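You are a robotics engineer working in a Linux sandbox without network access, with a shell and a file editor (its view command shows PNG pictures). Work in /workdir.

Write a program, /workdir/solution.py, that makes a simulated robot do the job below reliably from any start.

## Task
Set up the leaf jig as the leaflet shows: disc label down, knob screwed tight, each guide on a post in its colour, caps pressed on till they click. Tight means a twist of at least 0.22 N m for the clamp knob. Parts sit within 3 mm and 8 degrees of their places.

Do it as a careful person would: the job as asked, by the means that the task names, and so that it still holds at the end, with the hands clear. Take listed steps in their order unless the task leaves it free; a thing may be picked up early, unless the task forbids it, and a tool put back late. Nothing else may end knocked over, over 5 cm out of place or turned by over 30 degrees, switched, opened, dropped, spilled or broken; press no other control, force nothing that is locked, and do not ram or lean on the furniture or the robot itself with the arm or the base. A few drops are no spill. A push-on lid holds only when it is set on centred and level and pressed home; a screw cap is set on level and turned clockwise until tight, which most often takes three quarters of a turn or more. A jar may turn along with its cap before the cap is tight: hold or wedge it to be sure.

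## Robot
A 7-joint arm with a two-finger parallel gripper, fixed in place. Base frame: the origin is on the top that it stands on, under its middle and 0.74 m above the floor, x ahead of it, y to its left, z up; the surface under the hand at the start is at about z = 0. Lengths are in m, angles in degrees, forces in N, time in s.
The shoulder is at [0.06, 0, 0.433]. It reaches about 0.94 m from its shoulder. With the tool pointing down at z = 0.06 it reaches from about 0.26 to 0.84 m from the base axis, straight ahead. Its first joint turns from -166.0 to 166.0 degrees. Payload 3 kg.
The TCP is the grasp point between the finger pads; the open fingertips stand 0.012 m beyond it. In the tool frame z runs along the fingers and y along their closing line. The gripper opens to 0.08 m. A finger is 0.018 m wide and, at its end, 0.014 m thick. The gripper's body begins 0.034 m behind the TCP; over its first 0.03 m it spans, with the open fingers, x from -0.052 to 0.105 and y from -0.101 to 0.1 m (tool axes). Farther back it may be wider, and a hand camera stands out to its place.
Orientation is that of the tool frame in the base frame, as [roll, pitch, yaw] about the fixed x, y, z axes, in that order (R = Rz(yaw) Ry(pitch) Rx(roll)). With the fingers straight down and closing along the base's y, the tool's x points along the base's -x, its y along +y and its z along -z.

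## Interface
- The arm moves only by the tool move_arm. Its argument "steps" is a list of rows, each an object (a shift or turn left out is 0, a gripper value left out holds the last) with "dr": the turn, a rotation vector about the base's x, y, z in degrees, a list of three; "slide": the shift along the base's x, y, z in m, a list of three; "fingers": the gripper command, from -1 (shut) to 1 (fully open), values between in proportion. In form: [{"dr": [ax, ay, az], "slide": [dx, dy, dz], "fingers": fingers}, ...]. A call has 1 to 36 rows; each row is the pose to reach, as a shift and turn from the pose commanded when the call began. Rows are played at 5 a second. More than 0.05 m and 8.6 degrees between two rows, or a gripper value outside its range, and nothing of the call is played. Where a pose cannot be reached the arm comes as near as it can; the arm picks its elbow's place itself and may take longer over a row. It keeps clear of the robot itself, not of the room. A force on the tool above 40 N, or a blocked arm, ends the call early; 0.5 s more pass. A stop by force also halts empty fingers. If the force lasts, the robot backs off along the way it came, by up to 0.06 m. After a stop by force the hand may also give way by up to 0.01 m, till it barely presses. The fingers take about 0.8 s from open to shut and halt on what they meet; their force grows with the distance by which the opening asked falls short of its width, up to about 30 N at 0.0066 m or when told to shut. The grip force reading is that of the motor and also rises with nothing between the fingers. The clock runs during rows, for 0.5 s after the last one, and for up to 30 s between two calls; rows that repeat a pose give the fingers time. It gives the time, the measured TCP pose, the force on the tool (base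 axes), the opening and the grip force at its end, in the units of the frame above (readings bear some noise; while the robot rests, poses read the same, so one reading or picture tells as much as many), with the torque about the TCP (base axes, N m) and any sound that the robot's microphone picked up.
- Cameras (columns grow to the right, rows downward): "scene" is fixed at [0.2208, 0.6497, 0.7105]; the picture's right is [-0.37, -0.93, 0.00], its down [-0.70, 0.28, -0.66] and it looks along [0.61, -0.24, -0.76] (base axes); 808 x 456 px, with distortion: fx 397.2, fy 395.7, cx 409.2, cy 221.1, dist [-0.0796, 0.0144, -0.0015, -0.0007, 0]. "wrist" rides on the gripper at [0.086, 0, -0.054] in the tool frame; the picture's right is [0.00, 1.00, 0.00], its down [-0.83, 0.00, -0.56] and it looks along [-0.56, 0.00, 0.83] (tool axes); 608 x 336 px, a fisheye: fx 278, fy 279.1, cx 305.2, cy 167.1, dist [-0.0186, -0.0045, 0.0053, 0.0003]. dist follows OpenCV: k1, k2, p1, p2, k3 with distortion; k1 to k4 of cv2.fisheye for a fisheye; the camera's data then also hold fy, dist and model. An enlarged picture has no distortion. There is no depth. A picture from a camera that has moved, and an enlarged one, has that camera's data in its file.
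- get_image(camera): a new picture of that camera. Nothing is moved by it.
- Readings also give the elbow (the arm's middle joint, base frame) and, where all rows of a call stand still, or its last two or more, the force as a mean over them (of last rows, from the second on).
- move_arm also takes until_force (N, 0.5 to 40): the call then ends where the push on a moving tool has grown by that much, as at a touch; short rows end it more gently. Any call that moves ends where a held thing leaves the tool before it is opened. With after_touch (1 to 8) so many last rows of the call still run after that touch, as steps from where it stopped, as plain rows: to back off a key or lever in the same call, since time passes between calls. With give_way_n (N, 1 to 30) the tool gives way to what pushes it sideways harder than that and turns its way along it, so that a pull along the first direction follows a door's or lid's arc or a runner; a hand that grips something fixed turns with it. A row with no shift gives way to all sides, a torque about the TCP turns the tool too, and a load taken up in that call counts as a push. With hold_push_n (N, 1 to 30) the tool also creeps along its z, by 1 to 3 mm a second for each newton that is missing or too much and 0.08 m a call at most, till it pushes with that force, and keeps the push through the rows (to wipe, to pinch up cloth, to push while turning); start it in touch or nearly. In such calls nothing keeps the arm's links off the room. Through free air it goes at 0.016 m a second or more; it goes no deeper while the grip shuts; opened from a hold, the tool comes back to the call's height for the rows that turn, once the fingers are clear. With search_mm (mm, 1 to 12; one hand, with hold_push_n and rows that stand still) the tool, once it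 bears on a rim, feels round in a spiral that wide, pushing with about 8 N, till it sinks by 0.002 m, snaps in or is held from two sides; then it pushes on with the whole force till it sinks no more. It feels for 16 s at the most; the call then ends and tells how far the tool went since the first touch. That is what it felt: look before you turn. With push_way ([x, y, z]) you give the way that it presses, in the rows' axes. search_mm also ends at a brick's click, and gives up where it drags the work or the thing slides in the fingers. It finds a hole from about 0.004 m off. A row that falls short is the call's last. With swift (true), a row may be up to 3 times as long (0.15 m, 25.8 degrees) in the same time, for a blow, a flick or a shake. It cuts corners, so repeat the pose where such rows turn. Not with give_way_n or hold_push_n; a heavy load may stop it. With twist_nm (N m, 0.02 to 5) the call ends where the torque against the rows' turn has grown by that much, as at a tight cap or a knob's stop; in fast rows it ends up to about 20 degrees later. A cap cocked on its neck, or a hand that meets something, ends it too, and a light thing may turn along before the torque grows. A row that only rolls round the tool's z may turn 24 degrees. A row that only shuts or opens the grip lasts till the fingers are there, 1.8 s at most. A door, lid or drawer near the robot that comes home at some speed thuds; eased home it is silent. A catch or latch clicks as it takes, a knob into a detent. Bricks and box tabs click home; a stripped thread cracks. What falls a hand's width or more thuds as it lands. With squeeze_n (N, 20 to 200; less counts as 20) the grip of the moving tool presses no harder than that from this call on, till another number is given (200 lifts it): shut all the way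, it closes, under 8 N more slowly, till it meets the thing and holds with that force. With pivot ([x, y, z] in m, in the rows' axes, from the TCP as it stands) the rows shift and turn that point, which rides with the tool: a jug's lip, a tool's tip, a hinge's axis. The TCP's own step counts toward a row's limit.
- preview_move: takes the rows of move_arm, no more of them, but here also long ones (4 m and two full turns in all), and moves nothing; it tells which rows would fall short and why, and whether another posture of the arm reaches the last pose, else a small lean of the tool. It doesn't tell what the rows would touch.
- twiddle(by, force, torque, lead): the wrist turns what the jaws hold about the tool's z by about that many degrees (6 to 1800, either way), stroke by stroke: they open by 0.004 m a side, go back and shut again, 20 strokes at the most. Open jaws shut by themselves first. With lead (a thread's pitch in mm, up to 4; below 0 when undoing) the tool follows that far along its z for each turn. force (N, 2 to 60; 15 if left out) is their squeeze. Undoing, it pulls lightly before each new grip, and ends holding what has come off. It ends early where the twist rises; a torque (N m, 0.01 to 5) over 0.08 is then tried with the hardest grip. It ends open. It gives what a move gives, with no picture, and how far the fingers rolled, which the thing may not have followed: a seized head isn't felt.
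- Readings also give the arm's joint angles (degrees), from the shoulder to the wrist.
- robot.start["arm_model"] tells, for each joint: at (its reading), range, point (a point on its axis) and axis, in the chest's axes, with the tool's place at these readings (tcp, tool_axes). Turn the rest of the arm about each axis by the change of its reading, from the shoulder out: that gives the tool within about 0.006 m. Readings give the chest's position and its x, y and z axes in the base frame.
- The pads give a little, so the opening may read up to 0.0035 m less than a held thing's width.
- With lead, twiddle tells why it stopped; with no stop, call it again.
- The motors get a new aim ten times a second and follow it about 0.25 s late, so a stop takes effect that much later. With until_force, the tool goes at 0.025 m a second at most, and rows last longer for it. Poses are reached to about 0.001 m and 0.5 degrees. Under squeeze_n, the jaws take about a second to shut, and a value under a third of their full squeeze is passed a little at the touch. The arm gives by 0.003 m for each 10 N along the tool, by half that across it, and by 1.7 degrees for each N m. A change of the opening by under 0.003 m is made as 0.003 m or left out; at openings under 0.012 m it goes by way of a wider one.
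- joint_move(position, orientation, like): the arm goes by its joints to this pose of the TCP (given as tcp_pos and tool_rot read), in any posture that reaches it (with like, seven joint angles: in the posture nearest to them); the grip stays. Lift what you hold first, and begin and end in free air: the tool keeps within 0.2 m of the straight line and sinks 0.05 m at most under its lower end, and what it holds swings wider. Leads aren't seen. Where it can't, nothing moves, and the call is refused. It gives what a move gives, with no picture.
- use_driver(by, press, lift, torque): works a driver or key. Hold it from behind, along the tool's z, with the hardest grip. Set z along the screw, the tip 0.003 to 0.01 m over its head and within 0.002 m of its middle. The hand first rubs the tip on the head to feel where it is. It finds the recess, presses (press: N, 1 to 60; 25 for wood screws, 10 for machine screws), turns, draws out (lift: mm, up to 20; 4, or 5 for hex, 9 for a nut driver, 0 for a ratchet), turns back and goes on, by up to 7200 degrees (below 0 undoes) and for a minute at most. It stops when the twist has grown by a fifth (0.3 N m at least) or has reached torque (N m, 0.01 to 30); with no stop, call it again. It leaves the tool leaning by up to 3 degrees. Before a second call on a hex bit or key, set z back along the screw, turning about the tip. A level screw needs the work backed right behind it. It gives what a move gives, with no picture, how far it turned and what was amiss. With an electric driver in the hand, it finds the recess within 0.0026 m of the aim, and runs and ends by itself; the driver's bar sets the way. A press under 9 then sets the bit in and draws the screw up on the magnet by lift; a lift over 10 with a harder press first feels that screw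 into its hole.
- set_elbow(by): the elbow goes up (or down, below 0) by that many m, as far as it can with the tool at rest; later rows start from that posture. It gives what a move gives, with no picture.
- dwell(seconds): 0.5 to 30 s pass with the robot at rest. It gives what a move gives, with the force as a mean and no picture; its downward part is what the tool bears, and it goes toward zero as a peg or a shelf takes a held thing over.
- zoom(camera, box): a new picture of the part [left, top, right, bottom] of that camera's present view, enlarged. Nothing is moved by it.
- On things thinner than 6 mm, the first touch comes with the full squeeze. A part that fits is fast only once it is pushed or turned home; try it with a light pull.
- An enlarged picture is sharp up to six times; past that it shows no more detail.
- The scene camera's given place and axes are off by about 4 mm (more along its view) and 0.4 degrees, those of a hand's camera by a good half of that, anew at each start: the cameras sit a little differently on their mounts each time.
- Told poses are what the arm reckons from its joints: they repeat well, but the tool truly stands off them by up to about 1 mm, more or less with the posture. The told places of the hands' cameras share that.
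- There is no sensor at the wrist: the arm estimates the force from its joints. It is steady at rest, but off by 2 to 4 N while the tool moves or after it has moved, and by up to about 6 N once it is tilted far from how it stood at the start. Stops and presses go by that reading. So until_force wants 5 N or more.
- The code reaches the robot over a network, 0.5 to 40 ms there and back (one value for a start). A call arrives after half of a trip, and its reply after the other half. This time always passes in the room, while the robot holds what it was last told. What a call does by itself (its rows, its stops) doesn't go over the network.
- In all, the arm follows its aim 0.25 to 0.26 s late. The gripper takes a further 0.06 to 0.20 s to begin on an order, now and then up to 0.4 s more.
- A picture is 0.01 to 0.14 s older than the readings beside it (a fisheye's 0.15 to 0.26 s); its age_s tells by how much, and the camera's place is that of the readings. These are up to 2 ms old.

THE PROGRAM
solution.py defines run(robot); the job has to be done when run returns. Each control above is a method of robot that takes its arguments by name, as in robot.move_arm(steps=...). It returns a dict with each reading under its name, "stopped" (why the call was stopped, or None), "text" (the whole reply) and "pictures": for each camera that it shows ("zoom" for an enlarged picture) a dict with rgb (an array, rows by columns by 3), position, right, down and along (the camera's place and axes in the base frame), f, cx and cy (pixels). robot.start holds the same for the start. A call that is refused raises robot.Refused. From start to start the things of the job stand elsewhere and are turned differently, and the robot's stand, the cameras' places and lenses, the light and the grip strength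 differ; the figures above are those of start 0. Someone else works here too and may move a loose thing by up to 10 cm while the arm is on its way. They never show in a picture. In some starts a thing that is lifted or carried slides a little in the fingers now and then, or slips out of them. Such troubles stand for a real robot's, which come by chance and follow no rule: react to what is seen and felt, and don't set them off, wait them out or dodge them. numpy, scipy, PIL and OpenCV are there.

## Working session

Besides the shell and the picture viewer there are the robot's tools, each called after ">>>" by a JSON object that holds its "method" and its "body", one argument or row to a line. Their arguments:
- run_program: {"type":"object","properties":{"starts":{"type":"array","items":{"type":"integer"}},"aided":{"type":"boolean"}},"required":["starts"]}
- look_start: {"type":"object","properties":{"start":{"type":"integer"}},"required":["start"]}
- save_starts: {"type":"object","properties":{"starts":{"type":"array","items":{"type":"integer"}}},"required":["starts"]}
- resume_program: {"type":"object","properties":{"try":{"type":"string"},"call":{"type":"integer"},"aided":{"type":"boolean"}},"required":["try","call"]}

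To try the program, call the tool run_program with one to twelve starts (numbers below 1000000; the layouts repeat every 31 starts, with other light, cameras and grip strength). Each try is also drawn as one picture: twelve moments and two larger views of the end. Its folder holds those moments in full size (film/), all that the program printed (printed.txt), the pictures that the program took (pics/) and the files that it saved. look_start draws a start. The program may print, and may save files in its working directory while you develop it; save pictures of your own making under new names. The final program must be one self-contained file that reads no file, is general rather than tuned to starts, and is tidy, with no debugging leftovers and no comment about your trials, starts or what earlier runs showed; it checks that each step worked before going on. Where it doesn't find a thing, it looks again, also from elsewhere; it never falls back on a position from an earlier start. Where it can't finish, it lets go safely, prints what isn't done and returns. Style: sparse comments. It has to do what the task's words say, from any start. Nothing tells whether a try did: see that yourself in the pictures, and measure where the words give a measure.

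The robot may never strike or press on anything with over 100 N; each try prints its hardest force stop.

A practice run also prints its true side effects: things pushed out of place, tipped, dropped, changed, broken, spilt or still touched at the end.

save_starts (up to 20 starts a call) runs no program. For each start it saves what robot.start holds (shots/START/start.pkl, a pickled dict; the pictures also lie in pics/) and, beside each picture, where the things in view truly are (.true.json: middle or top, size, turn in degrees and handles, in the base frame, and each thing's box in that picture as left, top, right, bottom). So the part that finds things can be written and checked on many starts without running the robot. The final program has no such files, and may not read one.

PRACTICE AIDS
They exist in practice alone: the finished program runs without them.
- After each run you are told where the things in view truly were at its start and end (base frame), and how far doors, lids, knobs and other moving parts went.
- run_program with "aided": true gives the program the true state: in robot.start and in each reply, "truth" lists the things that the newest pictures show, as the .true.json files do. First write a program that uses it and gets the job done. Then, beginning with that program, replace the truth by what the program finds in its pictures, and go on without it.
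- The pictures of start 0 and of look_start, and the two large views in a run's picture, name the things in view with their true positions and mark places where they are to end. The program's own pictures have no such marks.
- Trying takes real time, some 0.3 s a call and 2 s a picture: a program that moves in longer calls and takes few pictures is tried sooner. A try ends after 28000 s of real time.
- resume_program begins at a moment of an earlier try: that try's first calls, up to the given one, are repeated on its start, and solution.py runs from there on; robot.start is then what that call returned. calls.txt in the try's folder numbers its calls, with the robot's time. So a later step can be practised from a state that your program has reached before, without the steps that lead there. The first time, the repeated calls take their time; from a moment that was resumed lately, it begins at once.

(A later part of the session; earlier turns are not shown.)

```bash
cd /workdir && cat src/20_chain.py src/40_arm.py src/60_grasp.py
```

```text
# ---------------------------------------------------------------- the robot's own body

def box_distance(points, low, high):
    return norm(np.maximum(0, np.maximum(low - points, points - high)))


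HAND_POINTS = np.vstack([
    grid([-20, 0, 20], np.linspace(-94, 94, 11), [-34]),
    grid([-20, 20], [-101, 101], [-41, -70, -100]),
    grid([0], [107], [-85, -120]),
    grid([-52], [-16, 16], [-45, -82]),
    grid([-44, 44], [-25, 25], [-108, -150]),
    grid([10, 55], [-92], [-112, -140]),
    grid([94], [-14, 14], [-48]), grid([108], [-14, 14], [-68]), grid([74], [-14, 14], [-62]),
])
STAND = vec(-0.21, -0.135, 0.0), vec(0.152, 0.222, 0.1)
MAST = vec(-0.17, 0.17, 0.0)
BALL = np.vstack([ring(1000, 0, 8), ring(707, -707, 6), -Z])


def finger_points(width):
    one = np.vstack([grid([-8.8, -3, 3, 8.8], [0, 4.8, 9.6, 14.4], [12]), grid([-9, 9], [0, 7, 14.5], [6, 0, -6]),
                     grid([-10, 0, 10], [20], [-14]), grid([-11, 0, 11], [27], [-23])]) + width / 2 * Y
    return np.vstack([one, one * vec(1, -1, 1)])


def carry(p, R, points):
    """Tool points as they stand at each of many tool poses."""
    return p[:, None] + points @ R.transpose(0, 2, 1)


class Chain:
    """Kinematics of the arm, for many postures at once. Joint angles are in degrees."""

    def __init__(self, start):
        model = start["arm_model"]
        chest = Pose(vec(*start["chest position"]), np.array(start["chest axes"]).T)
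        self.at = np.array(model["at"])
        self.low, self.high = np.array(model["range"]).T
        self.points = chest @ np.array(model["point"])
        self.axes = unit(np.array(model["axis"]) @ chest.R.T)
        self.tool = chest @ Pose(vec(*model["tcp"]), Rotation.from_matrix(np.array(model["tool_axes"]).T).as_matrix())
        self.shoulder = self.points[0]

    def forward(self, q):
        q = np.atleast_2d(q)
        R, t = np.tile(np.eye(3), (len(q), 1, 1)), np.zeros((len(q), 3))
        points, axes = np.empty((2, len(q), 7, 3))
        for j in range(7):
            axes[:, j], points[:, j] = R @ self.axes[j], R @ self.points[j] + t
            S = Rotation.from_rotvec(axes[:, j] * (q[:, j] - self.at[j])[:, None], degrees=True).as_matrix()
            R, t = S @ R, np.einsum("nij,nj->ni", S, t - points[:, j]) + points[:, j]
        return R @ self.tool.p + t, R @ self.tool.R, points, axes

    def descend(self, q, p, R, rounds, settle=0.0):
        """Damped Newton steps to the tool poses p, R. Gives the postures and whether each got there."""
        q = q.copy()
        for k in range(rounds + 1):
            at, axes_now, points, axes = self.forward(q)
            error = np.hstack([p - at, 0.2 * Rotation.from_matrix(R @ axes_now.transpose(0, 2, 1)).as_rotvec()])
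            if k == rounds:
                return q, norm(error) < 0.5 * MM
            J = np.concatenate([np.cross(axes, at[:, None] - points), 0.2 * axes], axis=2)
            J[(q <= self.low + 1) | (q >= self.high - 1)] *= 0.1
            damping = 1e-5 + 0.05 * norm(error) ** 2
            inverse = J @ np.linalg.inv(J.transpose(0, 2, 1) @ J + damping[:, None, None] * np.eye(6))
            drift = -self.awkwardness(q)[1] * settle * (k < rounds - 6)
            step = np.einsum("nij,nj->ni", inverse, error - np.einsum("nij,ni->nj", J, drift)) + drift
            step = np.degrees(step)
            q = np.clip(q + step / np.maximum(1, np.abs(step).max(1) / 25)[:, None], self.low + 1, self.high - 1)

    def awkwardness(self, q):
        """A cost for a swung elbow, a twisted forearm and joints near their stops, and its gradient."""
        weights = vec(0, 0, 1, 0, 0.25, 0, 0)
        over = np.radians(np.maximum(0, q - self.high + 25) + np.minimum(0, q - self.low - 25))
        a = np.radians(q)
        return (weights * a ** 2 + 6 * over ** 2).sum(-1), 2 * weights * a + 12 * over

    def spheres(self, q):
        """Centres and radii of balls that cover the forearm and the wrist."""
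        p, R, points, axes = self.forward(q)
        elbow, wrist, head, side = points[:, 3], points[:, 5], p - 0.21 * R[:, :, 2], axes[:, 5]
        back = -axes[:, 4] * np.sign(self.axes[4] @ (self.points[5] - self.points[3]))
        centres = [elbow, wrist + 0.3 * back, wrist + 0.2 * back + 0.03 * side, wrist + 0.1 * back + 0.07 * side,
                   wrist + 0.07 * side, wrist, head, head + 0.06 * R[:, :, 2]]
        return np.stack(centres, 1), vec(0.09, 0.07, 0.06, 0.045, 0.06, 0.055, 0.055, 0.046)

    def clearance(self, q):
        """The least gap from the arm to the table, and from arm and hand to the robot's stand, column and mast."""
        p, R, points, _ = self.forward(q)
        centres, radii = self.spheres(q)
        body = np.concatenate([centres, carry(p, R, HAND_POINTS)], axis=1)
        reach = np.concatenate([radii, np.zeros(len(HAND_POINTS))])
        column = box_distance(body, flat(self.shoulder), self.shoulder) - 0.075
        gaps = np.minimum.reduce([column, box_distance(body, *STAND), norm(flat(body - MAST)) - 0.06]) - reach
        return np.minimum(gaps.min(1), (centres[:, :, 2] - radii).min(1) - 0.03)

    def solve(self, poses):
        """The best posture for each tool pose and its cost, which is infinite where there is none."""
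        p, R = np.array([t.p for t in poses]), np.array([t.R for t in poses])
        away = p - 0.2 * R[:, :, 2] - self.shoulder
        bearing = np.degrees(np.arctan2(away[:, 1], away[:, 0]))
        starts = [(0, 0, 35), (-25, 70, 50), (25, -70, 50), (0, 140, 50), (0, -140, 50)]
        q = np.array([[b + swing_by, 35, -swing_by, 110, twist, bend, 0] for swing_by, twist, bend in starts
                      for b in bearing])
        p, R = np.tile(p, (len(starts), 1)), np.tile(R, (len(starts), 1, 1))
        _, now, _, axes = self.forward(q)
        roll = np.arctan2((np.cross(now[:, :, 0], R[:, :, 0]) * axes[:, 6]).sum(1), (now[:, :, 0] * R[:, :, 0]).sum(1))
        middle = (self.low[6] + self.high[6]) / 2
        q[:, 6] = (np.degrees(roll) - middle + 180) % 360 - 180 + middle
        q, reached = self.descend(np.clip(q, self.low + 5, self.high - 5), p, R, 36, 0.1)
        gap = self.clearance(q)
        cost = self.awkwardness(q)[0] + np.maximum(0, 1 - gap / 0.04) ** 2 + np.maximum(0, 50 - q[:, 3]) ** 2 / 400
        cost = np.where(reached & (gap > 0.006), cost, np.inf).reshape(len(starts), -1)
        return q.reshape(len(starts), -1, 7)[cost.argmin(0), np.arange(len(poses))], cost.min(0)


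# ---------------------------------------------------------------- the arm

Held = namedtuple("Held", "kind pose width")


class Arm:
    """Moves and pictures, with track kept of the commanded pose and of the part in the hand."""

    def __init__(self, robot):
        self.robot, self.eye, self.held = robot, Eye(robot.start), None
        self.note(robot.start)

    def note(self, reply, goal=None):
        """Takes in a reply and tells whether the tool got to the goal."""
        self.reply, self.pose, self.width = reply, tool_pose(reply), reply["width"]
        self.joints = vec(*reply["joint angles"])
        arrived = (goal is not None and not reply["stopped"] and norm(goal.p - self.pose.p) < 1.5 * MM
                   and norm(goal.turn_to(self.pose)) < 1.5)
        self.aim = goal if arrived else self.pose
        return arrived

    def line(self, goal, step=0.03, **options):
        shift, spin = goal.p - self.aim.p, self.aim.turn_to(goal)
        count = int(min(35, max(norm(shift) / step, norm(spin) / 6) + 1))
        shares = [*np.arange(1, count + 1) / count, 1]
        rows = [{"slide": (shift * share).tolist(), "dr": (spin * share).tolist()} for share in shares]
        return self.note(self.robot.move_arm(steps=rows, **options), goal)

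    def expect(self, goal):
        if self.reply["stopped"] or norm(goal.p - self.pose.p) > 5 * MM or norm(goal.turn_to(self.pose)) > 4:
            raise Trouble(f"the arm didn't get there ({self.reply['stopped'] or 'it fell short'})")

    def go(self, goal, step=0.03):
        if norm(goal.p - self.aim.p) > 0.1 * MM or norm(goal.turn_to(self.aim)) > 0.1:
            if not self.line(goal, step) and not self.reply["stopped"]:
                self.line(goal, step)
            self.expect(goal)

    def feel(self, goal):
        """Goes slowly, and stops at a touch."""
        return self.line(goal, 4 * MM, until_force=7)

    def rise(self, by, step=0.015):
        self.go(self.aim.shifted(by * Z), step)

    def jump(self, goal, posture):
        orientation = Rotation.from_matrix(goal.R).as_euler("xyz", degrees=True)
        self.note(self.robot.joint_move(position=goal.p.tolist(), orientation=orientation.tolist(),
                                        like=posture.tolist()), goal)
        self.expect(goal)

    def reaches(self, goal):
        rows = [{"slide": (goal.p - self.aim.p).tolist(), "dr": self.aim.turn_to(goal).tolist()}]
        return not self.robot.preview_move(steps=rows).get("would fall short")

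    def fingers(self, *widths):
        rows = [{"fingers": float(np.clip(width / 0.04 - 1, -1, 1))} for width in widths]
        self.note(self.robot.move_arm(steps=rows), self.aim)

    def press(self, force, **options):
        """Pushes straight down, and tells whether something clicked."""
        self.note(self.robot.move_arm(steps=[{}] * 3, hold_push_n=force, push_way=[0, 0, -1], **options))
        return self.clicked

    @property
    def clicked(self):
        return any(sound in str(self.reply.get("heard")) for sound in ("snap", "click"))

    @property
    def lost_hold(self):
        return self.held is not None and abs(self.width - self.held.width) > 6 * MM

    @property
    def load(self):
        return norm(vec(*self.reply["ft_force"]))

    @property
    def carried(self):
        hand = [(hand_shape(round(self.width / MM)), self.pose)]
        return hand + [(self.held.kind.shape, self.pose @ self.held.pose)] if self.held else hand

    @property
    def outline(self):
        """Points on the hand and on what it holds, in the tool's frame."""
        load = [self.held.pose @ corners(self.held.kind.shape)[::3]] if self.held else []
        return np.vstack([HAND_POINTS, finger_points(self.width), *load])

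    def rest(self):
        self.note(self.robot.dwell(seconds=0.5), self.aim)

    def wide(self):
        self.rest()
        return View(self.robot.get_image(camera="wrist")["pictures"]["wrist"], self.eye, self.pose, self.carried)

    def zoom(self, point, half):
        lens = View(self.robot.start["pictures"]["wrist"], self.eye, self.pose, [])
        reach = int(min(half * lens.scale(point), lens.size[1] / 2 - 1))
        middle = np.clip(lens.pixels(point), reach, lens.size - reach).astype(int)
        self.rest()
        reply = self.robot.zoom(camera="wrist", box=[*(middle - reach).tolist(), *(middle + reach).tolist()])
        return View(reply["pictures"]["zoom"], self.eye, self.pose, self.carried)


# ---------------------------------------------------------------- grasps

Grasp = namedtuple("Grasp", "pose way width opening in_hand cost")
Drag = namedtuple("Drag", "pose way shift cost")
LEANS = np.arange(-45, 28, 4)


def slant(in_hand):
    """The angle between a held part's axis and the fingers."""
    return angle(in_hand.R[:, 2], -Z)


def landing_tilts(in_hand):
    """How far from upright a held part is at each lean that the hand can take on the table."""
    return angle(tool_down(0, LEANS) @ in_hand.R[:, 2], Z)


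def fits_seat(in_hand):
    return slant(in_hand) < 8


def grasp_frames(kind, pose):
    """For each grip and lean: the tool's axes if the pads lay flat on the part, its true axes, and the way in."""
    for grip in kind.grips:
        across = pose.R @ grip.across
        roll = 90 - angle(across, Z)
        if abs(roll) > 42:
            continue
        down = unit(across * across[2] - Z)
        upright = np.column_stack([np.cross(across, down), across, down])
        axis = -pose.R[:, 2] @ upright
        for ease in [0] + [np.clip(roll, -12, 12)] * int(abs(roll) > 6):
            eased = upright @ turn(X, ease)
            for lean in [np.degrees(np.arctan2(-axis[0], axis[2])), *np.arange(-45, 31, 7.5)]:
                if abs(lean) < 50:
                    yield grip, upright @ turn(Y, -lean), eased @ turn(Y, -lean), eased[:, 2], abs(ease), abs(lean)


def surroundings(kind, pose, views, room):
    """A fine map of what stands round a part, without the part itself."""
    local = Relief(pose.p, 0.06, MM)
    for view in views:
        local.carve(view)
    floor = 0 if (pose @ corners(kind.shape))[:, 2].min() < BOARD / 2 else BOARD
    eyes = [pose.p + 20 * Z, min((view.camera.p for view in views), key=lambda eye: angle(eye - pose.p, Z))]
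    hidden = [first_hit([(kind.shape, pose)], eye, (local.cells + floor * Z - eye).reshape(-1, 3))[1] for eye in eyes]
    own = morph((np.max(hidden, axis=0) >= 0).reshape(local.height.shape), cv2.MORPH_DILATE, 2.5)
    height = np.minimum(local.height, -room.relief.gap(local.cells, 5 * MM))
    local.set(np.where(own, np.minimum(height, floor), height))
    for scene in room.known_scenes():
        local.stamp(scene)
    return local


def gaps(points, local, room, margin):
    return np.where(local.holds(points), local.gap(points, margin), room.relief.gap(points, margin))


def crowding(points, local, room, margins):
    """A cost for each set of points by the widest (side, top) margin that it keeps, infinite if it keeps none."""
    cost = np.zeros(len(points))
    for (side, top), price in zip(margins, (np.inf, 1.0, 0.3)):
        live = np.isfinite(cost)
        cost[live] += np.where(gaps(points[live], local, room, side * MM).min(1) < top * MM, price, 0)
    return cost


def plan_grasps(kind, pose, local, room):
    """The clear grasps on a part, with a cost mostly for the regrasps that each would leave."""
    if kind.is_round and angle(pose.R[:, 2], Z) % 178 > 2:
        level = unit(np.cross(Z, pose.R[:, 2]))
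        pose = Pose(pose.p, np.column_stack([level, np.cross(pose.R[:, 2], level), pose.R[:, 2]]))
    grasps = []
    variants = np.array(list(product(kind.depths, (0, -3.5, 3.5, -6, 6), (7, 4, 2.5)))) * MM
    offsets = variants[:, 1:2] * X - variants[:, :1] * Z
    habit = np.array([sum(c) for c in product(kind.depths.values(), (0, 0.7, 0.7, 1.8, 1.8), (0, 0.3, 0.9))])
    for grip, flush, R, way, ease, lean in grasp_frames(kind, pose):
        middle, openings = pose @ grip.middle, grip.width + 2 * variants[:, 2]
        p = middle + offsets @ R.T
        shut, hand = (p[:, None] + points @ R.T for points in (finger_points(grip.width + MM), HAND_POINTS))
        tips = shut + np.sign(finger_points(MM)[:, 1:2]) * R[:, 1] * variants[:, None, 2:]
        cost = (habit + ease / 12 + (lean / 45) ** 2 + crowding(shut, local, room, [(0, 0.5)])
                + crowding(np.hstack([tips, tips - 0.015 * way]), local, room, [(1, 0.8), (3, 1.2), (5, 1.5)])
                + crowding(np.hstack([hand, hand - HOVER * way]), local, room, [(8, 3), (15, 6), (25, 10)]))
        if not kind.is_round:
            on_part = pose.inverse @ np.hstack([tips, middle + (np.hstack([shut, hand]) - middle) @ R @ flush.T])
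            cost[((on_part[..., 0] > 10.4 * MM) & (on_part[..., 2] < 2.2 * MM)).any(1)] = np.inf
        k = cost.argmin()
        if np.isfinite(cost[k]):
            in_hand = Pose(middle + flush @ offsets[k], flush).inverse @ pose
            regrasps = np.interp(landing_tilts(in_hand).min(), (0, 15, 30, 55, 105, 125, 180),
                                 (1, 1.03, 1.3, 2, 2.05, 2.6, 3))
            cost[k] += slant(in_hand) / 8 if fits_seat(in_hand) else 5 * regrasps
            grasps.append(Grasp(Pose(p[k], R), way, grip.width, openings[k], in_hand, cost[k]))
    return grasps


def touches(kind, pose):
    """Poses in which the tips of the shut fingers rest on the part, with where they touch and how far they lean."""
    own, fingers = Relief(pose.p, 0.08, MM), finger_points(0)
    own.set(np.nan_to_num(own.surface([(kind.shape, pose)]), nan=-1))
    tips = fingers[:, 2] == fingers[:, 2].max()
    for spot, yaw, lean in product(pose @ kind.spots, range(0, 360, 15), range(-45, 37, 9)):
        R = tool_down(yaw, lean)
        p = spot - R @ vec(8.8 * np.sign(lean), 0, 12) * MM
        lift = -own.gap(p + fingers[tips] @ R.T, MM).min() * Z
        if own.gap(p + lift + fingers[~tips] @ R.T, 2 * MM).min() > MM:
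            yield Pose(p + lift, R), spot + lift, abs(lean)


def plan_drags(kind, pose, local, room):
    """Ways to slide a part along under the fingertips, with a cost for how hard it would then be to take."""
    body, middle = pose @ corners(kind.shape), flat(pose @ kind.grips[0].middle)
    shifts = (vec(20, 40, 70)[:, None, None] * MM * towards(np.arange(0, 360, 20))).reshape(-1, 1, 3)

    def swept(points):
        return np.hstack([points + share * shifts for share in np.linspace(0, 1, 9)])

    def remoteness(points):
        return np.maximum(0, np.abs(norm(flat(points - room.chain.shoulder)) - 0.5) - 0.22)

    open_hand = np.vstack([finger_points(kind.grips[0].width + 0.012), HAND_POINTS])
    blocked = [np.isinf(crowding(middle + (body[:, 2].min() + 0.015) * Z + open_hand @ R.T + shifts, local, room,
                                 [(4, 0.5)])) for R in tool_down(np.arange(0, 360, 15))]
    steady = np.abs(gaps(flat(body) + shifts, local, room, 0) + body[:, 2].min()).max(1) < BOARD / 2
    ends = middle + shifts[:, 0]
    cost = (4 * np.mean(blocked, axis=0) + crowding(swept(body), local, room, [(0, -2.5)]) + 6 * norm(shifts[:, 0])
            + 60 * remoteness(ends) + 1.5 * ~steady + [0 if room.on_table(end, 0.04) else np.inf for end in ends])
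    best, feet = np.argsort(cost)[:36], body[body[:, 2] < body[:, 2].min() + 1.5 * MM]
    shifts, cost, drags = shifts[best], cost[best], []
    for touch, contact, lean in touches(kind, pose):
        footing = ((feet - contact) @ unit(shifts[:, 0]).T).max(0) / max(contact[2] - feet[0, 2], 0.01)
        total = (cost + lean / 45 + 5 * np.clip(0.8 - footing, 0, 0.5)
                 + crowding(swept(touch @ finger_points(0)), local, room, [(1, 0), (3, 1)])
                 + crowding(swept(touch @ HAND_POINTS), local, room, [(8, 3), (15, 6), (25, 10)]))
        total[remoteness(touch.p + shifts[:, 0]) > max(0.05, remoteness(touch.p))] = np.inf
        if np.isfinite(total.min()):
            drags.append(Drag(touch, -Z, shifts[total.argmin(), 0], total.min()))
    return drags
```

```bash
cd /workdir && cat src/50_room.py; cat dev/trace.py; cat dev/tr.sh; cat dev/ed.py
```

```text
# ---------------------------------------------------------------- the room

OVERHEAD, ASLANT, LOW = -34, 0, 18
HOVER = 45 * MM


def hover(plan):
    return plan.pose.shifted(-HOVER * plan.way)


def poses_of(poses):
    return np.array([pose.p for pose in poses]), np.array([pose.R for pose in poses])


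class Room:
    """What is known of the table, and the ways in which the arm gets about over it and looks at it."""

    LEVELS = (0.1, 0.12, 0.145, 0.18, 0.22, 0.28, 0.34, 0.42)

    def __init__(self, arm, chain):
        self.arm, self.chain, self.random = arm, chain, np.random.default_rng(0)
        self.carved, self.relief = (Relief(vec(0.35, 0.3, 0), 0.75, 5 * MM) for _ in range(2))
        self.table = self.jig = self.rack = self.leaflet = None
        self.disc_in_rack = False
        self.seated, self.doubts, self.leads = [], [], {kind.name: [] for kind in LOOSE_KINDS}

    @property
    def fixed(self):
        return [(JIG, self.jig)] + [(seat.kind.shape, self.jig @ seat.pose) for seat in self.seated]

    def known_scenes(self):
        scenes = [self.fixed] if self.jig else []
        scenes += [[(LEAFLET, self.leaflet)]] if self.leaflet else []
        scenes += [[(RACK, self.rack)]] if self.rack else []
        return scenes + [[(LABEL, self.rack @ IN_RACK)]] if self.disc_in_rack else scenes

    def redraw(self):
        """Only the leaflet is tall. Off the table there is air near the robot, and farther out there may be a wall."""
        height = self.carved.height
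        if self.leaflet:
            aside = box_distance(self.leaflet.inverse @ self.carved.cells, *bounds(LEAFLET)) > 0.06
            height = np.where(aside, np.minimum(height, CLUTTER), height)
        height = np.where(morph(self.table, cv2.MORPH_DILATE, 11), height, 1)
        height[~morph(self.table, cv2.MORPH_ERODE, 2) & (self.carved.distance(0 * X) < 0.66)] = 0
        self.relief.set(np.where(box_distance(self.relief.cells, *STAND) == 0, STAND[1][2], height))
        for scene in self.known_scenes():
            self.relief.stamp(scene)

    def headroom(self, points, p, R, margin):
        return self.relief.gap(carry(p, R, points), margin).min(1)

    def arm_headroom(self, postures):
        centres, radii = self.chain.spheres(postures)
        return self.relief.gap(centres[:, :, None] + radii[:, None, None] * BALL, 0.02).min((1, 2))

    def postures(self, poses):
        """A posture for each tool pose, and a cost that also counts the room and the way there."""
        postures, cost = self.chain.solve(poses)
        gap = self.arm_headroom(postures)
        cost += np.abs(postures - self.arm.joints).mean(1) / 150 + np.maximum(0, 1 - gap / 0.03)
        return postures, np.where(gap > 0.005, cost, np.inf)

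    def easiest(self, plans):
        """The plan that costs least when the arm's posture is counted too, and that posture at its hover."""
        plans, best = sorted(plans, key=lambda plan: plan.cost), (np.inf, None, None)
        while plans and plans[0].cost + 1 < best[0]:
            batch, plans = plans[:40], plans[40:]
            postures, cost = self.postures([plan.pose for plan in batch])
            postures, reached = self.chain.descend(postures, *poses_of([hover(plan) for plan in batch]), 10)
            cost = np.where(reached & (self.chain.clearance(postures) > 0.01), cost, np.inf) + [p.cost for p in batch]
            best = min(best, (cost.min(), batch[cost.argmin()], postures[cost.argmin()]), key=lambda item: item[0])
        return best[1:]

    def routes(self, goal, posture):
        """Ways up, across by the joints and down again, the low and direct ones first."""
        chain, detours = self.chain, np.vstack([0.05 * Z, 0.12 * towards(np.arange(0, 360, 60))])
        ends, stops, rising = [self.arm.aim, goal], np.array([self.arm.joints, posture]), np.ones(2, bool)
        least = np.minimum(0.02, chain.clearance(stops) - 2 * MM)
        for level in self.LEVELS:
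            lifted = [end.shifted(max(0, level - end.p[2]) * Z) for end in ends]
            raised, reached = chain.descend(stops, *poses_of(lifted), 12)
            rising &= reached & (chain.clearance(raised) > least)
            ends = [up if rises else end for end, up, rises in zip(ends, lifted, rising)]
            stops = np.where(rising[:, None], raised, stops)
            yield level, ends, stops
            for between in (stops.mean(0), *stops):
                vias = np.tile(between, (len(detours), 1))
                p, R = chain.forward(vias)[:2]
                vias, reached = chain.descend(vias, p + detours + max(0, level - p[0, 2]) * Z, R, 12)
                yield from ((level, ends, [stops[0], via, stops[1]]) for via in vias[reached])

    def leeway(self, stops):
        path, outline = np.linspace(stops[:-1], stops[1:], 40).reshape(-1, 7), self.arm.outline
        (p, R), own = self.chain.forward(path)[:2], self.chain.clearance(path)
        return min(self.headroom(outline, p, R, 0.02).min(), self.arm_headroom(path).min(),
                   carry(p, R, outline)[..., 2].min() - 0.045, own.min() + 0.01 - min(0, own[0]))

    def try_travel(self, goal, posture):
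        """Goes by a route that is both clear and low; stays and says so if there is none."""
        arm, best, route = self.arm, -np.inf, None
        for level, ends, stops in self.routes(goal, posture):
            price = level * (0.12 if arm.held else 0.03) + len(stops) * 2 * MM
            if 0.02 - price > best:
                gap = self.leeway(stops)
                if gap > 0 and min(gap, 0.02) - price > best:
                    best, route = min(gap, 0.02) - price, (ends, stops)
            elif len(stops) == 2:
                break
        if route is None:
            return False
        ends, stops = route
        path = np.vstack([np.linspace(a, b, 2 + int(np.abs(b - a).max() / 90))[1:] for a, b in zip(stops, stops[1:])])
        arm.go(ends[0])
        for p, R, via in zip(*self.chain.forward(path)[:2], path[:-1]):
            arm.jump(Pose(p, R), via)
        arm.jump(ends[1], path[-1])
        arm.go(goal)
        return True

    def travel(self, goal, posture):
        if not self.try_travel(goal, posture):
            raise Trouble("there is no clear way")

    def visit(self, point, leans, facing=None):
        """Takes the camera to one viewpoint on a point for each lean, from sides that differ."""
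        mount, yaws = self.arm.eye.mount, np.arange(0, 360, 30) + self.random.uniform(0, 30)
        options = np.array(list(product(yaws, set(leans), (0.25, 0.33, 0.42))))
        R = tool_down(options[:, 0], options[:, 1])
        ways = -R @ mount.R[:, 2]
        p = point + ways * options[:, 2:] - R @ mount.p
        poses, sight = [Pose(*pair) for pair in zip(p, R)], point + ways[:, None] * np.linspace(0.035, 0.2, 24)[:, None]
        postures, cost = self.postures(poses)
        cost += 4 * options[:, 2] + (self.relief.gap(sight, 0) < 0).sum(1)
        cost[(self.headroom(self.arm.outline, p, R, 0.03) < 0.03) | (p[:, 2] < 0.15)] = np.inf
        if facing is not None:
            cost[ways @ facing < 0.3] = np.inf
        for lean in leans:
            wish = cost + 4 * (options[:, 1] != lean)
            best = next((k for k in np.argsort(wish)[:5]
                         if np.isfinite(wish[k]) and self.try_travel(poses[k], postures[k])), None)
            if best is None:
                raise Trouble("there is no room to look")
            yield
            cost += 5 * np.maximum(0, 1 - angle(ways, ways[best]) / 65) ** 2

    def survey(self):
        """Pictures of the whole table, taken from above all that may stand on it."""
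        arm, views, level, self.doubts = self.arm, [], 0.34, []
        arm.go(arm.aim.shifted(max(0, level - arm.aim.p[2]) * Z))
        bearings = np.arange(-30, 101, 26) + (0 if self.table is None else self.random.uniform(-10, 10))
        for side in (-1, 1):
            poses = [Pose(flat(self.chain.shoulder) + 0.43 * towards(bearing) + level * Z,
                          tool_down(bearing + 105 * side, -12)) for bearing in bearings[::-side]]
            for pose, posture, cost in zip(poses, *self.chain.solve(poses)):
                if np.isfinite(cost) and self.try_travel(pose, posture):
                    views.append(arm.wide())
        if not views:
            raise Trouble("there is no way to look over the table")
        arm.eye.balance(views)
        self.carved.set(np.full(self.carved.height.shape, TALL))
        for view in views:
            self.carved.carve(view)
        green = np.argwhere(morph(self.carved.height == 0, cv2.MORPH_OPEN, 4))[:, ::-1].astype(np.int32)
        if len(green) < 100:
            raise Trouble("the table wasn't seen")
        self.table = cv2.fillConvexPoly(np.zeros(self.carved.height.shape, np.uint8), cv2.convexHull(green), 1) > 0
        self.redraw()
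        return views

    def on_table(self, point, margin=0.0):
        around = flat(point) + margin * towards(np.arange(0, 360, 45))
        return self.table[self.relief.index(around)].all() and box_distance(around, *STAND).min() > 0

    def gather_leads(self, view):
        for kind in LOOSE_KINDS:
            self.leads[kind.name] = [lead for lead in self.leads[kind.name] if not view.shows_bare(lead[0], 14)]
            self.leads[kind.name] += [lead for lead in view.blobs(kind, self.fixed) if self.on_table(lead[0])]

    def glance(self):
        view = self.arm.wide()
        self.carved.carve(view)
        self.gather_leads(view)
        self.redraw()
        return view

    def forget(self, point, radius):
        """Gives up what was known of the free space near a point, for new views to carve it."""
        near = self.carved.distance(point) < radius
        self.carved.set(np.where(near, np.maximum(self.carved.height, 0.055), self.carved.height))

    def best_lead(self, kind):
        """The likeliest place of a loose part of that kind, or None."""
        if not self.leads[kind.name]:
            return None
        places, likeness = (np.array(column) for column in zip(*self.leads[kind.name]))
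        votes = likeness * np.minimum((norm(places[:, None] - places) < 0.018).sum(1), 3)
        for name, place in self.doubts:
            votes[(name == kind.name) & (norm(flat(places - place)) < 0.025)] *= 0.1
        return places[votes.argmax()] if votes.max() > 0.08 else None

    def lead_near(self, kind, point):
        """The likeliest place of such a part within a hand's width of a point, else that point."""
        near = [(likeness - 15 * norm(place - point), k) for k, (place, likeness) in enumerate(self.leads[kind.name])]
        return self.leads[kind.name][max(near)[1]][0] if near and max(near)[0] > -0.2 else point

    def suspect(self, kind, place):
        self.leads[kind.name].append((vec(*place[:2], LEAD_LEVEL), 4.0))

    def drop_leads(self, point):
        for name, leads in self.leads.items():
            self.leads[name] = [lead for lead in leads if norm(flat(lead[0] - point)) > 0.035]

    def find_leaflet(self, views):
        guess = max((scan(view, LEAFLET_PROBES, range(0, 360, 4), 8 * MM) for view in views), key=lambda f: f.score)
        front = guess.pose @ (0.09 * X)
        near = sorted(views, key=lambda view: angle(view.camera.R[:, 2], front - view.camera.p))[:4]
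        found = fit(LEAFLET, guess.pose, near, [15, 15, 0.1, 0.01, 0.01, 5], (16, 10, 6, 3))
        self.leaflet = found.pose if guess.score > 0.7 else None
        self.redraw()

    def hunches(self, views, probes, yaws):
        """Up to three places on the table that match the probes, with the view that showed each."""
        found = []
        for guess, view in sorted(((scan(view, probes, yaws), view) for view in views), key=lambda g: -g[0].score):
            if self.on_table(guess.pose.p) and all(norm(guess.pose.p - pose.p) > 0.04 for pose, _ in found):
                found.append((guess.pose, view))
        return found[:3]

    def find_jig(self, views):
        """Finds the jig, and by it the camera's true place on the hand."""
        eye = self.arm.eye
        for pose, _ in self.hunches(views, JIG_PROBES, range(0, 180, 6)):
            middle, mount = pose.p + 0.025 * Z, eye.mount
            close = [self.arm.zoom(middle, 0.12) for _ in self.visit(middle, [OVERHEAD] + [ASLANT] * 4 + [LOW])]
            pose = fit(JIG, pose, close, [10, 10, 0.01, 0.01, 0.01, 10], (10, 6, 4)).pose

            def sightings(x):
                return [Sighting(view, view.hand @ mount.nudged(x, mount.p), JIG, pose.nudged(x[6:], pose.p),
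                                 view.carried) for view in close]

            x, score, _ = refine(sightings, [2, 2, 2, 0.3, 0.3, 0.3, 5, 5, 0.3, 0.01, 0.01, 3], (6, 4, 2, 1, 0.7))
            if score > 0.5:
                eye.mount, self.jig = mount.nudged(x, mount.p), pose.nudged(x[6:], pose.p)
                return self.redraw()
        raise Trouble("the jig wasn't found")

    def follow_jig(self, views):
        """Lays the jig on new views, and gives how far it turns out to have moved."""
        def refit(pose):
            return fit(JIG, pose, views, [5, 5, 0.01, 0.01, 0.01, 4], (7, 4, 2, 1, 0.7), self.fixed[1:])

        found = refit(self.jig)
        if found.score < 0.5:
            yaw = heading(self.jig.R[:, 0])
            found = refit(scan(self.arm.wide(), JIG_PROBES, yaw + np.arange(-88, 90, 4)).pose)
        if found.score < 0.5:
            raise Trouble("the jig is out of sight")
        moved = norm(found.pose @ (POST_RADIUS * X) - self.jig @ (POST_RADIUS * X))
        self.jig = found.pose
        self.redraw()
        return moved

    def fit_rack(self, pose, views):
        found = fit(LABEL, pose @ IN_RACK, views, [6, 8, 1.5, 0.01, 2, 8], (10, 6, 3, 2, 1), [(RACK, pose)], pose.R)
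        return Fit(found.pose @ IN_RACK.inverse, found.score)

    def find_disc(self, views):
        """Finds the disc in its rack, with x out of the label."""
        for pose, view in self.hunches(views, DISC_PROBES, range(0, 360, 8)):
            if (view.camera.p - pose.p) @ pose.R[:, 0] < 0:
                pose = pose.turned(turn(Z, 180), pose.p)
            middle = pose @ IN_RACK.p
            close = []
            for _ in self.visit(middle, [ASLANT, LOW, ASLANT], pose.R[:, 0]):
                self.glance()
                close.append(self.arm.zoom(middle, 0.09))
            found = self.fit_rack(pose, close)
            if found.score > 0.5:
                self.rack, self.disc_in_rack = found.pose, True
                return self.redraw()
        raise Trouble("the disc wasn't found in its rack")

    def free_spots(self, near):
        """Places on the bare table with room all round, the best first."""
        room = ndimage.distance_transform_edt(self.table & (self.relief.height == 0)) * self.relief.step
        cost = (np.maximum(0, 0.11 - room) * 12 + self.relief.distance(near)
                + 3 * np.abs(self.relief.distance(self.chain.shoulder) - 0.5))
        cost, spots = np.where(room > 0.05, cost, np.inf), []
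        while len(spots) < 4 and np.isfinite(cost.min()):
            spots.append(self.relief.cells.reshape(-1, 3)[cost.argmin()])
            cost[self.relief.distance(spots[-1]) < 0.06] = np.inf
        return spots


# ======== DEV TRACE
import time as _time, pickle as _pickle, traceback as _tb, functools as _ft
np.set_printoptions(suppress=True, precision=1, linewidth=200)
_log = []; _rec = []; _S = dict(n=0, truth=None, depth=0, fits=[])
def _say(*a): _log.append(f"{_S['n']:4d} " + ' ' * _S['depth'] + ' '.join(str(x) for x in a))
def _f(x):
    if isinstance(x, Fit): return f"Fit({_f(x.pose)} s={x.score:.2f} sup={x.support:.0f})"
    if isinstance(x, Pose): return f'<{x.p / MM} tilt {angle(x.R[:, 2], Z):.1f}@{heading(x.R[:, 2]):.0f} x@{heading(x.R[:, 0]):.1f}>'
    if isinstance(x, (Kind, Seat)): return x.name
    if isinstance(x, Grasp): return f'Grasp({_f(x.pose)} open {x.opening / MM:.0f} inhand {_f(x.in_hand)} cost {x.cost:.2f})'
    if isinstance(x, Drag): return f'Drag({_f(x.pose)} by {x.shift / MM} cost {x.cost:.2f})'
    if isinstance(x, View): return 'V'
    if isinstance(x, np.ndarray): return str(x / MM) if x.shape == (3,) else str(x.round()) if x.size < 9 else 'arr'
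    if isinstance(x, (list, tuple)): return '[' + ','.join(_f(y) for y in x) + ']' if len(x) < 5 and not (x and isinstance(x[0], Solid)) else f'[{len(x)}]'
    if isinstance(x, float): return f'{x:.4f}'
    return str(x) if isinstance(x, (int, str, bool, type(None))) else type(x).__name__
def _wrap(owner, name, quiet=False):
    fn = owner[name] if isinstance(owner, dict) else getattr(owner, name)
    @_ft.wraps(fn)
    def w(*a, **k):
        if not quiet: _say('>', name, *[_f(x) for x in a[1:]])
        _S['depth'] += 1; t = _time.process_time()
        try: r = fn(*a, **k)
        except Exception as e:
            _S['depth'] -= 1; _say('!', name, repr(e)[:300]); raise
        _S['depth'] -= 1
        if r is not None: _say('=', name, _f(r), f'{_time.process_time() - t:.1f}s')
        if name == 'recognise' and r.pose is not None and _S['truth']:
            c = r.pose @ ((corners(a[0].shape).max(0) + corners(a[0].shape).min(0)) / 2)
            t = min(_S['truth'], key=lambda t: norm(vec(*t['centre']) - c)); _say('  truth', t['name'], (c - t['centre']) / MM, t.get('tilt'))
        if name == 'find_jig': _say('  jig', _f(a[0].jig), 'mount', a[0].arm.eye.mount.p / MM)
        if name == 'find_leaflet': _say('  leaflet', _f(a[0].leaflet))
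        if name == 'check_hold': _say('  held', _f(a[0].arm.held.pose))
        return r
    if isinstance(owner, dict): owner[name] = w
    else: setattr(owner, name, w)
for _n, _v in list(vars(Job).items()):
    if callable(_v) and not _n.startswith('_') and _n not in ('open_seats', 'persist', 'work', 'mount_part', 'mount_disc'): _wrap(Job, _n)
for _n in ('find_jig', 'find_leaflet', 'find_disc', 'survey'): _wrap(Room, _n)
for _n in ('follow_jig', 'best_lead', 'hunches', 'fit_rack'): _wrap(Room, _n, True)
for _n in ('recognise', 'plan_grasps', 'plan_drags'): _wrap(globals(), _n, True)
_fit0 = fit
def fit(shape, pose, views, *a, **k):
    r = _fit0(shape, pose, views, *a, **k)
    if _tb.extract_stack(limit=2)[0].name not in ('recognise', '<listcomp>'):
        _say('  fit', _f(r), 'moved', (r.pose.p - pose.p) / MM, pose.turn_to(r.pose)); _S['fits'].append((_S['n'], shape, r.pose, views)) if 'REPLAY' in globals() else 0
    return r
_cases = []
_vi = View.__init__
def _vinit(self, *a):
    _vi(self, *a); self._n = _S['n']; arm = _S.get('job') and _S['job'].arm
    self._w = arm.width if arm else 0.08; self._held = (arm.held.kind.name, tuple(arm.held.pose)) if arm and arm.held else None
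View.__init__ = _vinit
_ji = Job.__init__
def _jinit(self, robot): _ji(self, robot); _S['job'] = self
Job.__init__ = _jinit
def _case(what, kind, views, where):
    job = _S['job']; r = job.room; T = lambda p: p and tuple(p)
    _cases.append(dict(what=what, n=_S['n'], kind=kind.name, where=tuple(where) if isinstance(where, Pose) else where, truth=_S['truth'],
        views=[(v._n, tuple(v.hand), v._w, v._held) for v in views], mount=tuple(job.arm.eye.mount), cast=job.arm.eye.cast, joints=job.arm.joints,
        jig=T(r.jig), rack=T(r.rack), leaflet=T(r.leaflet), seated=[x.name for x in r.seated], table=np.packbits(r.table), aim=tuple(job.arm.aim),
        carved=(r.carved.height * 500).round().astype(np.uint8)))
_rec0, _sur0 = recognise, surroundings
def recognise(kind, views, near, *a): _case('recognise', kind, views, near); return _rec0(kind, views, near, *a)
def surroundings(kind, pose, views, *a): _case('plan', kind, views, pose); return _sur0(kind, pose, views, *a)
class _Robot:
    def __init__(s, robot): s.r = robot; s.start = robot.start; s.Refused = robot.Refused
    def __getattr__(s, name):
        def call(**k):
            _S['n'] += 1
            try: r = getattr(s.r, name)(**k)
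            except s.r.Refused as e:
                _rec.append((name, k, str(e))); _say('REFUSED', name, e); raise
            _rec.append((name, k, {a: ({c: {x: y for x, y in p.items() if x != 'rgb'} for c, p in b.items()} if a == 'pictures' else b) for a, b in r.items()}))
            if r.get('truth'): _S['truth'] = r['truth']
            if name in ('move_arm', 'joint_move', 'twiddle'):
                ex = {a: b for a, b in r.items() if a in ('heard', 'fingers rolled', 'the tool went since the first touch') or 'reach' in a}
                o = {a: b for a, b in k.items() if a not in ('steps', 'position', 'orientation', 'like', 'push_way')}
                _say('.', name, o or '', vec(*r['tcp_pos']) / MM, 'F', vec(*r['ft_force']), 'w', r['width'], r['gripper_force'], 'q', np.round(r['joint angles']).astype(int) if name == 'joint_move' else '', (r['stopped'] or '')[:110], ex or '')
            if name == 'preview_move' and r.get('would fall short'): _say('preview', r['text'])
            return r
        return call
_back0 = Job.back_off
def _back(self):
    _S['troubles'] = _S.get('troubles', 0) + 1
    if _S['troubles'] > _MAXT: raise SystemError('dev abort')
    return _back0(self)
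Job.back_off = _back
_MAXT = 12
_run0 = run
def run(robot):
    t = _time.time(); c = _time.process_time()
    _rec.append({a: ({c: {x: y for x, y in p.items() if x != 'rgb'} for c, p in b.items()} if a == 'pictures' else b) for a, b in robot.start.items()})
    try: _run0(_Robot(robot))
    except Exception:
        _say(_tb.format_exc()); print(_tb.format_exc()[-(30 if _S.get('troubles', 0) > _MAXT else 700):])
        if 'REPLAY' in globals(): raise
    finally:
        print(f"calls {_S['n']} wall {_time.time() - t:.0f} cpu {_time.process_time() - c:.0f}")
        if 'REPLAY' not in globals():
            open('trace.txt', 'w').write('\n'.join(_log) + '\n'); _pickle.dump(_rec, open('replies.pkl', 'wb'))
            import gzip; _pickle.dump(_cases, gzip.open('cases.pkl', 'wb'))
#!/bin/bash
# tr.sh RUN from to [all]
f=/workdir/runs/$1/trace.txt
if [ -z "$4" ]; then awk -v a=$2 -v b=$3 '$1>=a && $1<=b' $f | grep -v "joint_move\|\. move_arm  \[.*q   $\|> find \|= find \|follow_jig\|check_hold\|> let_go\|> hover_over\|> choose_grasp\|> back_off\|! pick\|> close_on" | cut -c1-215
else awk -v a=$2 -v b=$3 '$1>=a && $1<=b' $f | cut -c1-215; fi
S='/workdir/src/15_shapes.py'; V='/workdir/src/30_sight.py'; R='/workdir/src/50_room.py'; G='/workdir/src/60_grasp.py'; J='/workdir/src/70_job.py'; A='/workdir/src/40_arm.py'; C='/workdir/src/20_chain.py'; B='/workdir/src/10_base.py'
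def sub(f, a, b, n=1):
    s=open(f).read(); assert s.count(a)==n, (f,a,s.count(a)); open(f,'w').write(s.replace(a,b))
def between(f, a, b, new):
    s=open(f).read(); i=s.index(a); j=s.index(b,i+1) if b else len(s); open(f,'w').write(s[:i]+new+s[j:])
```

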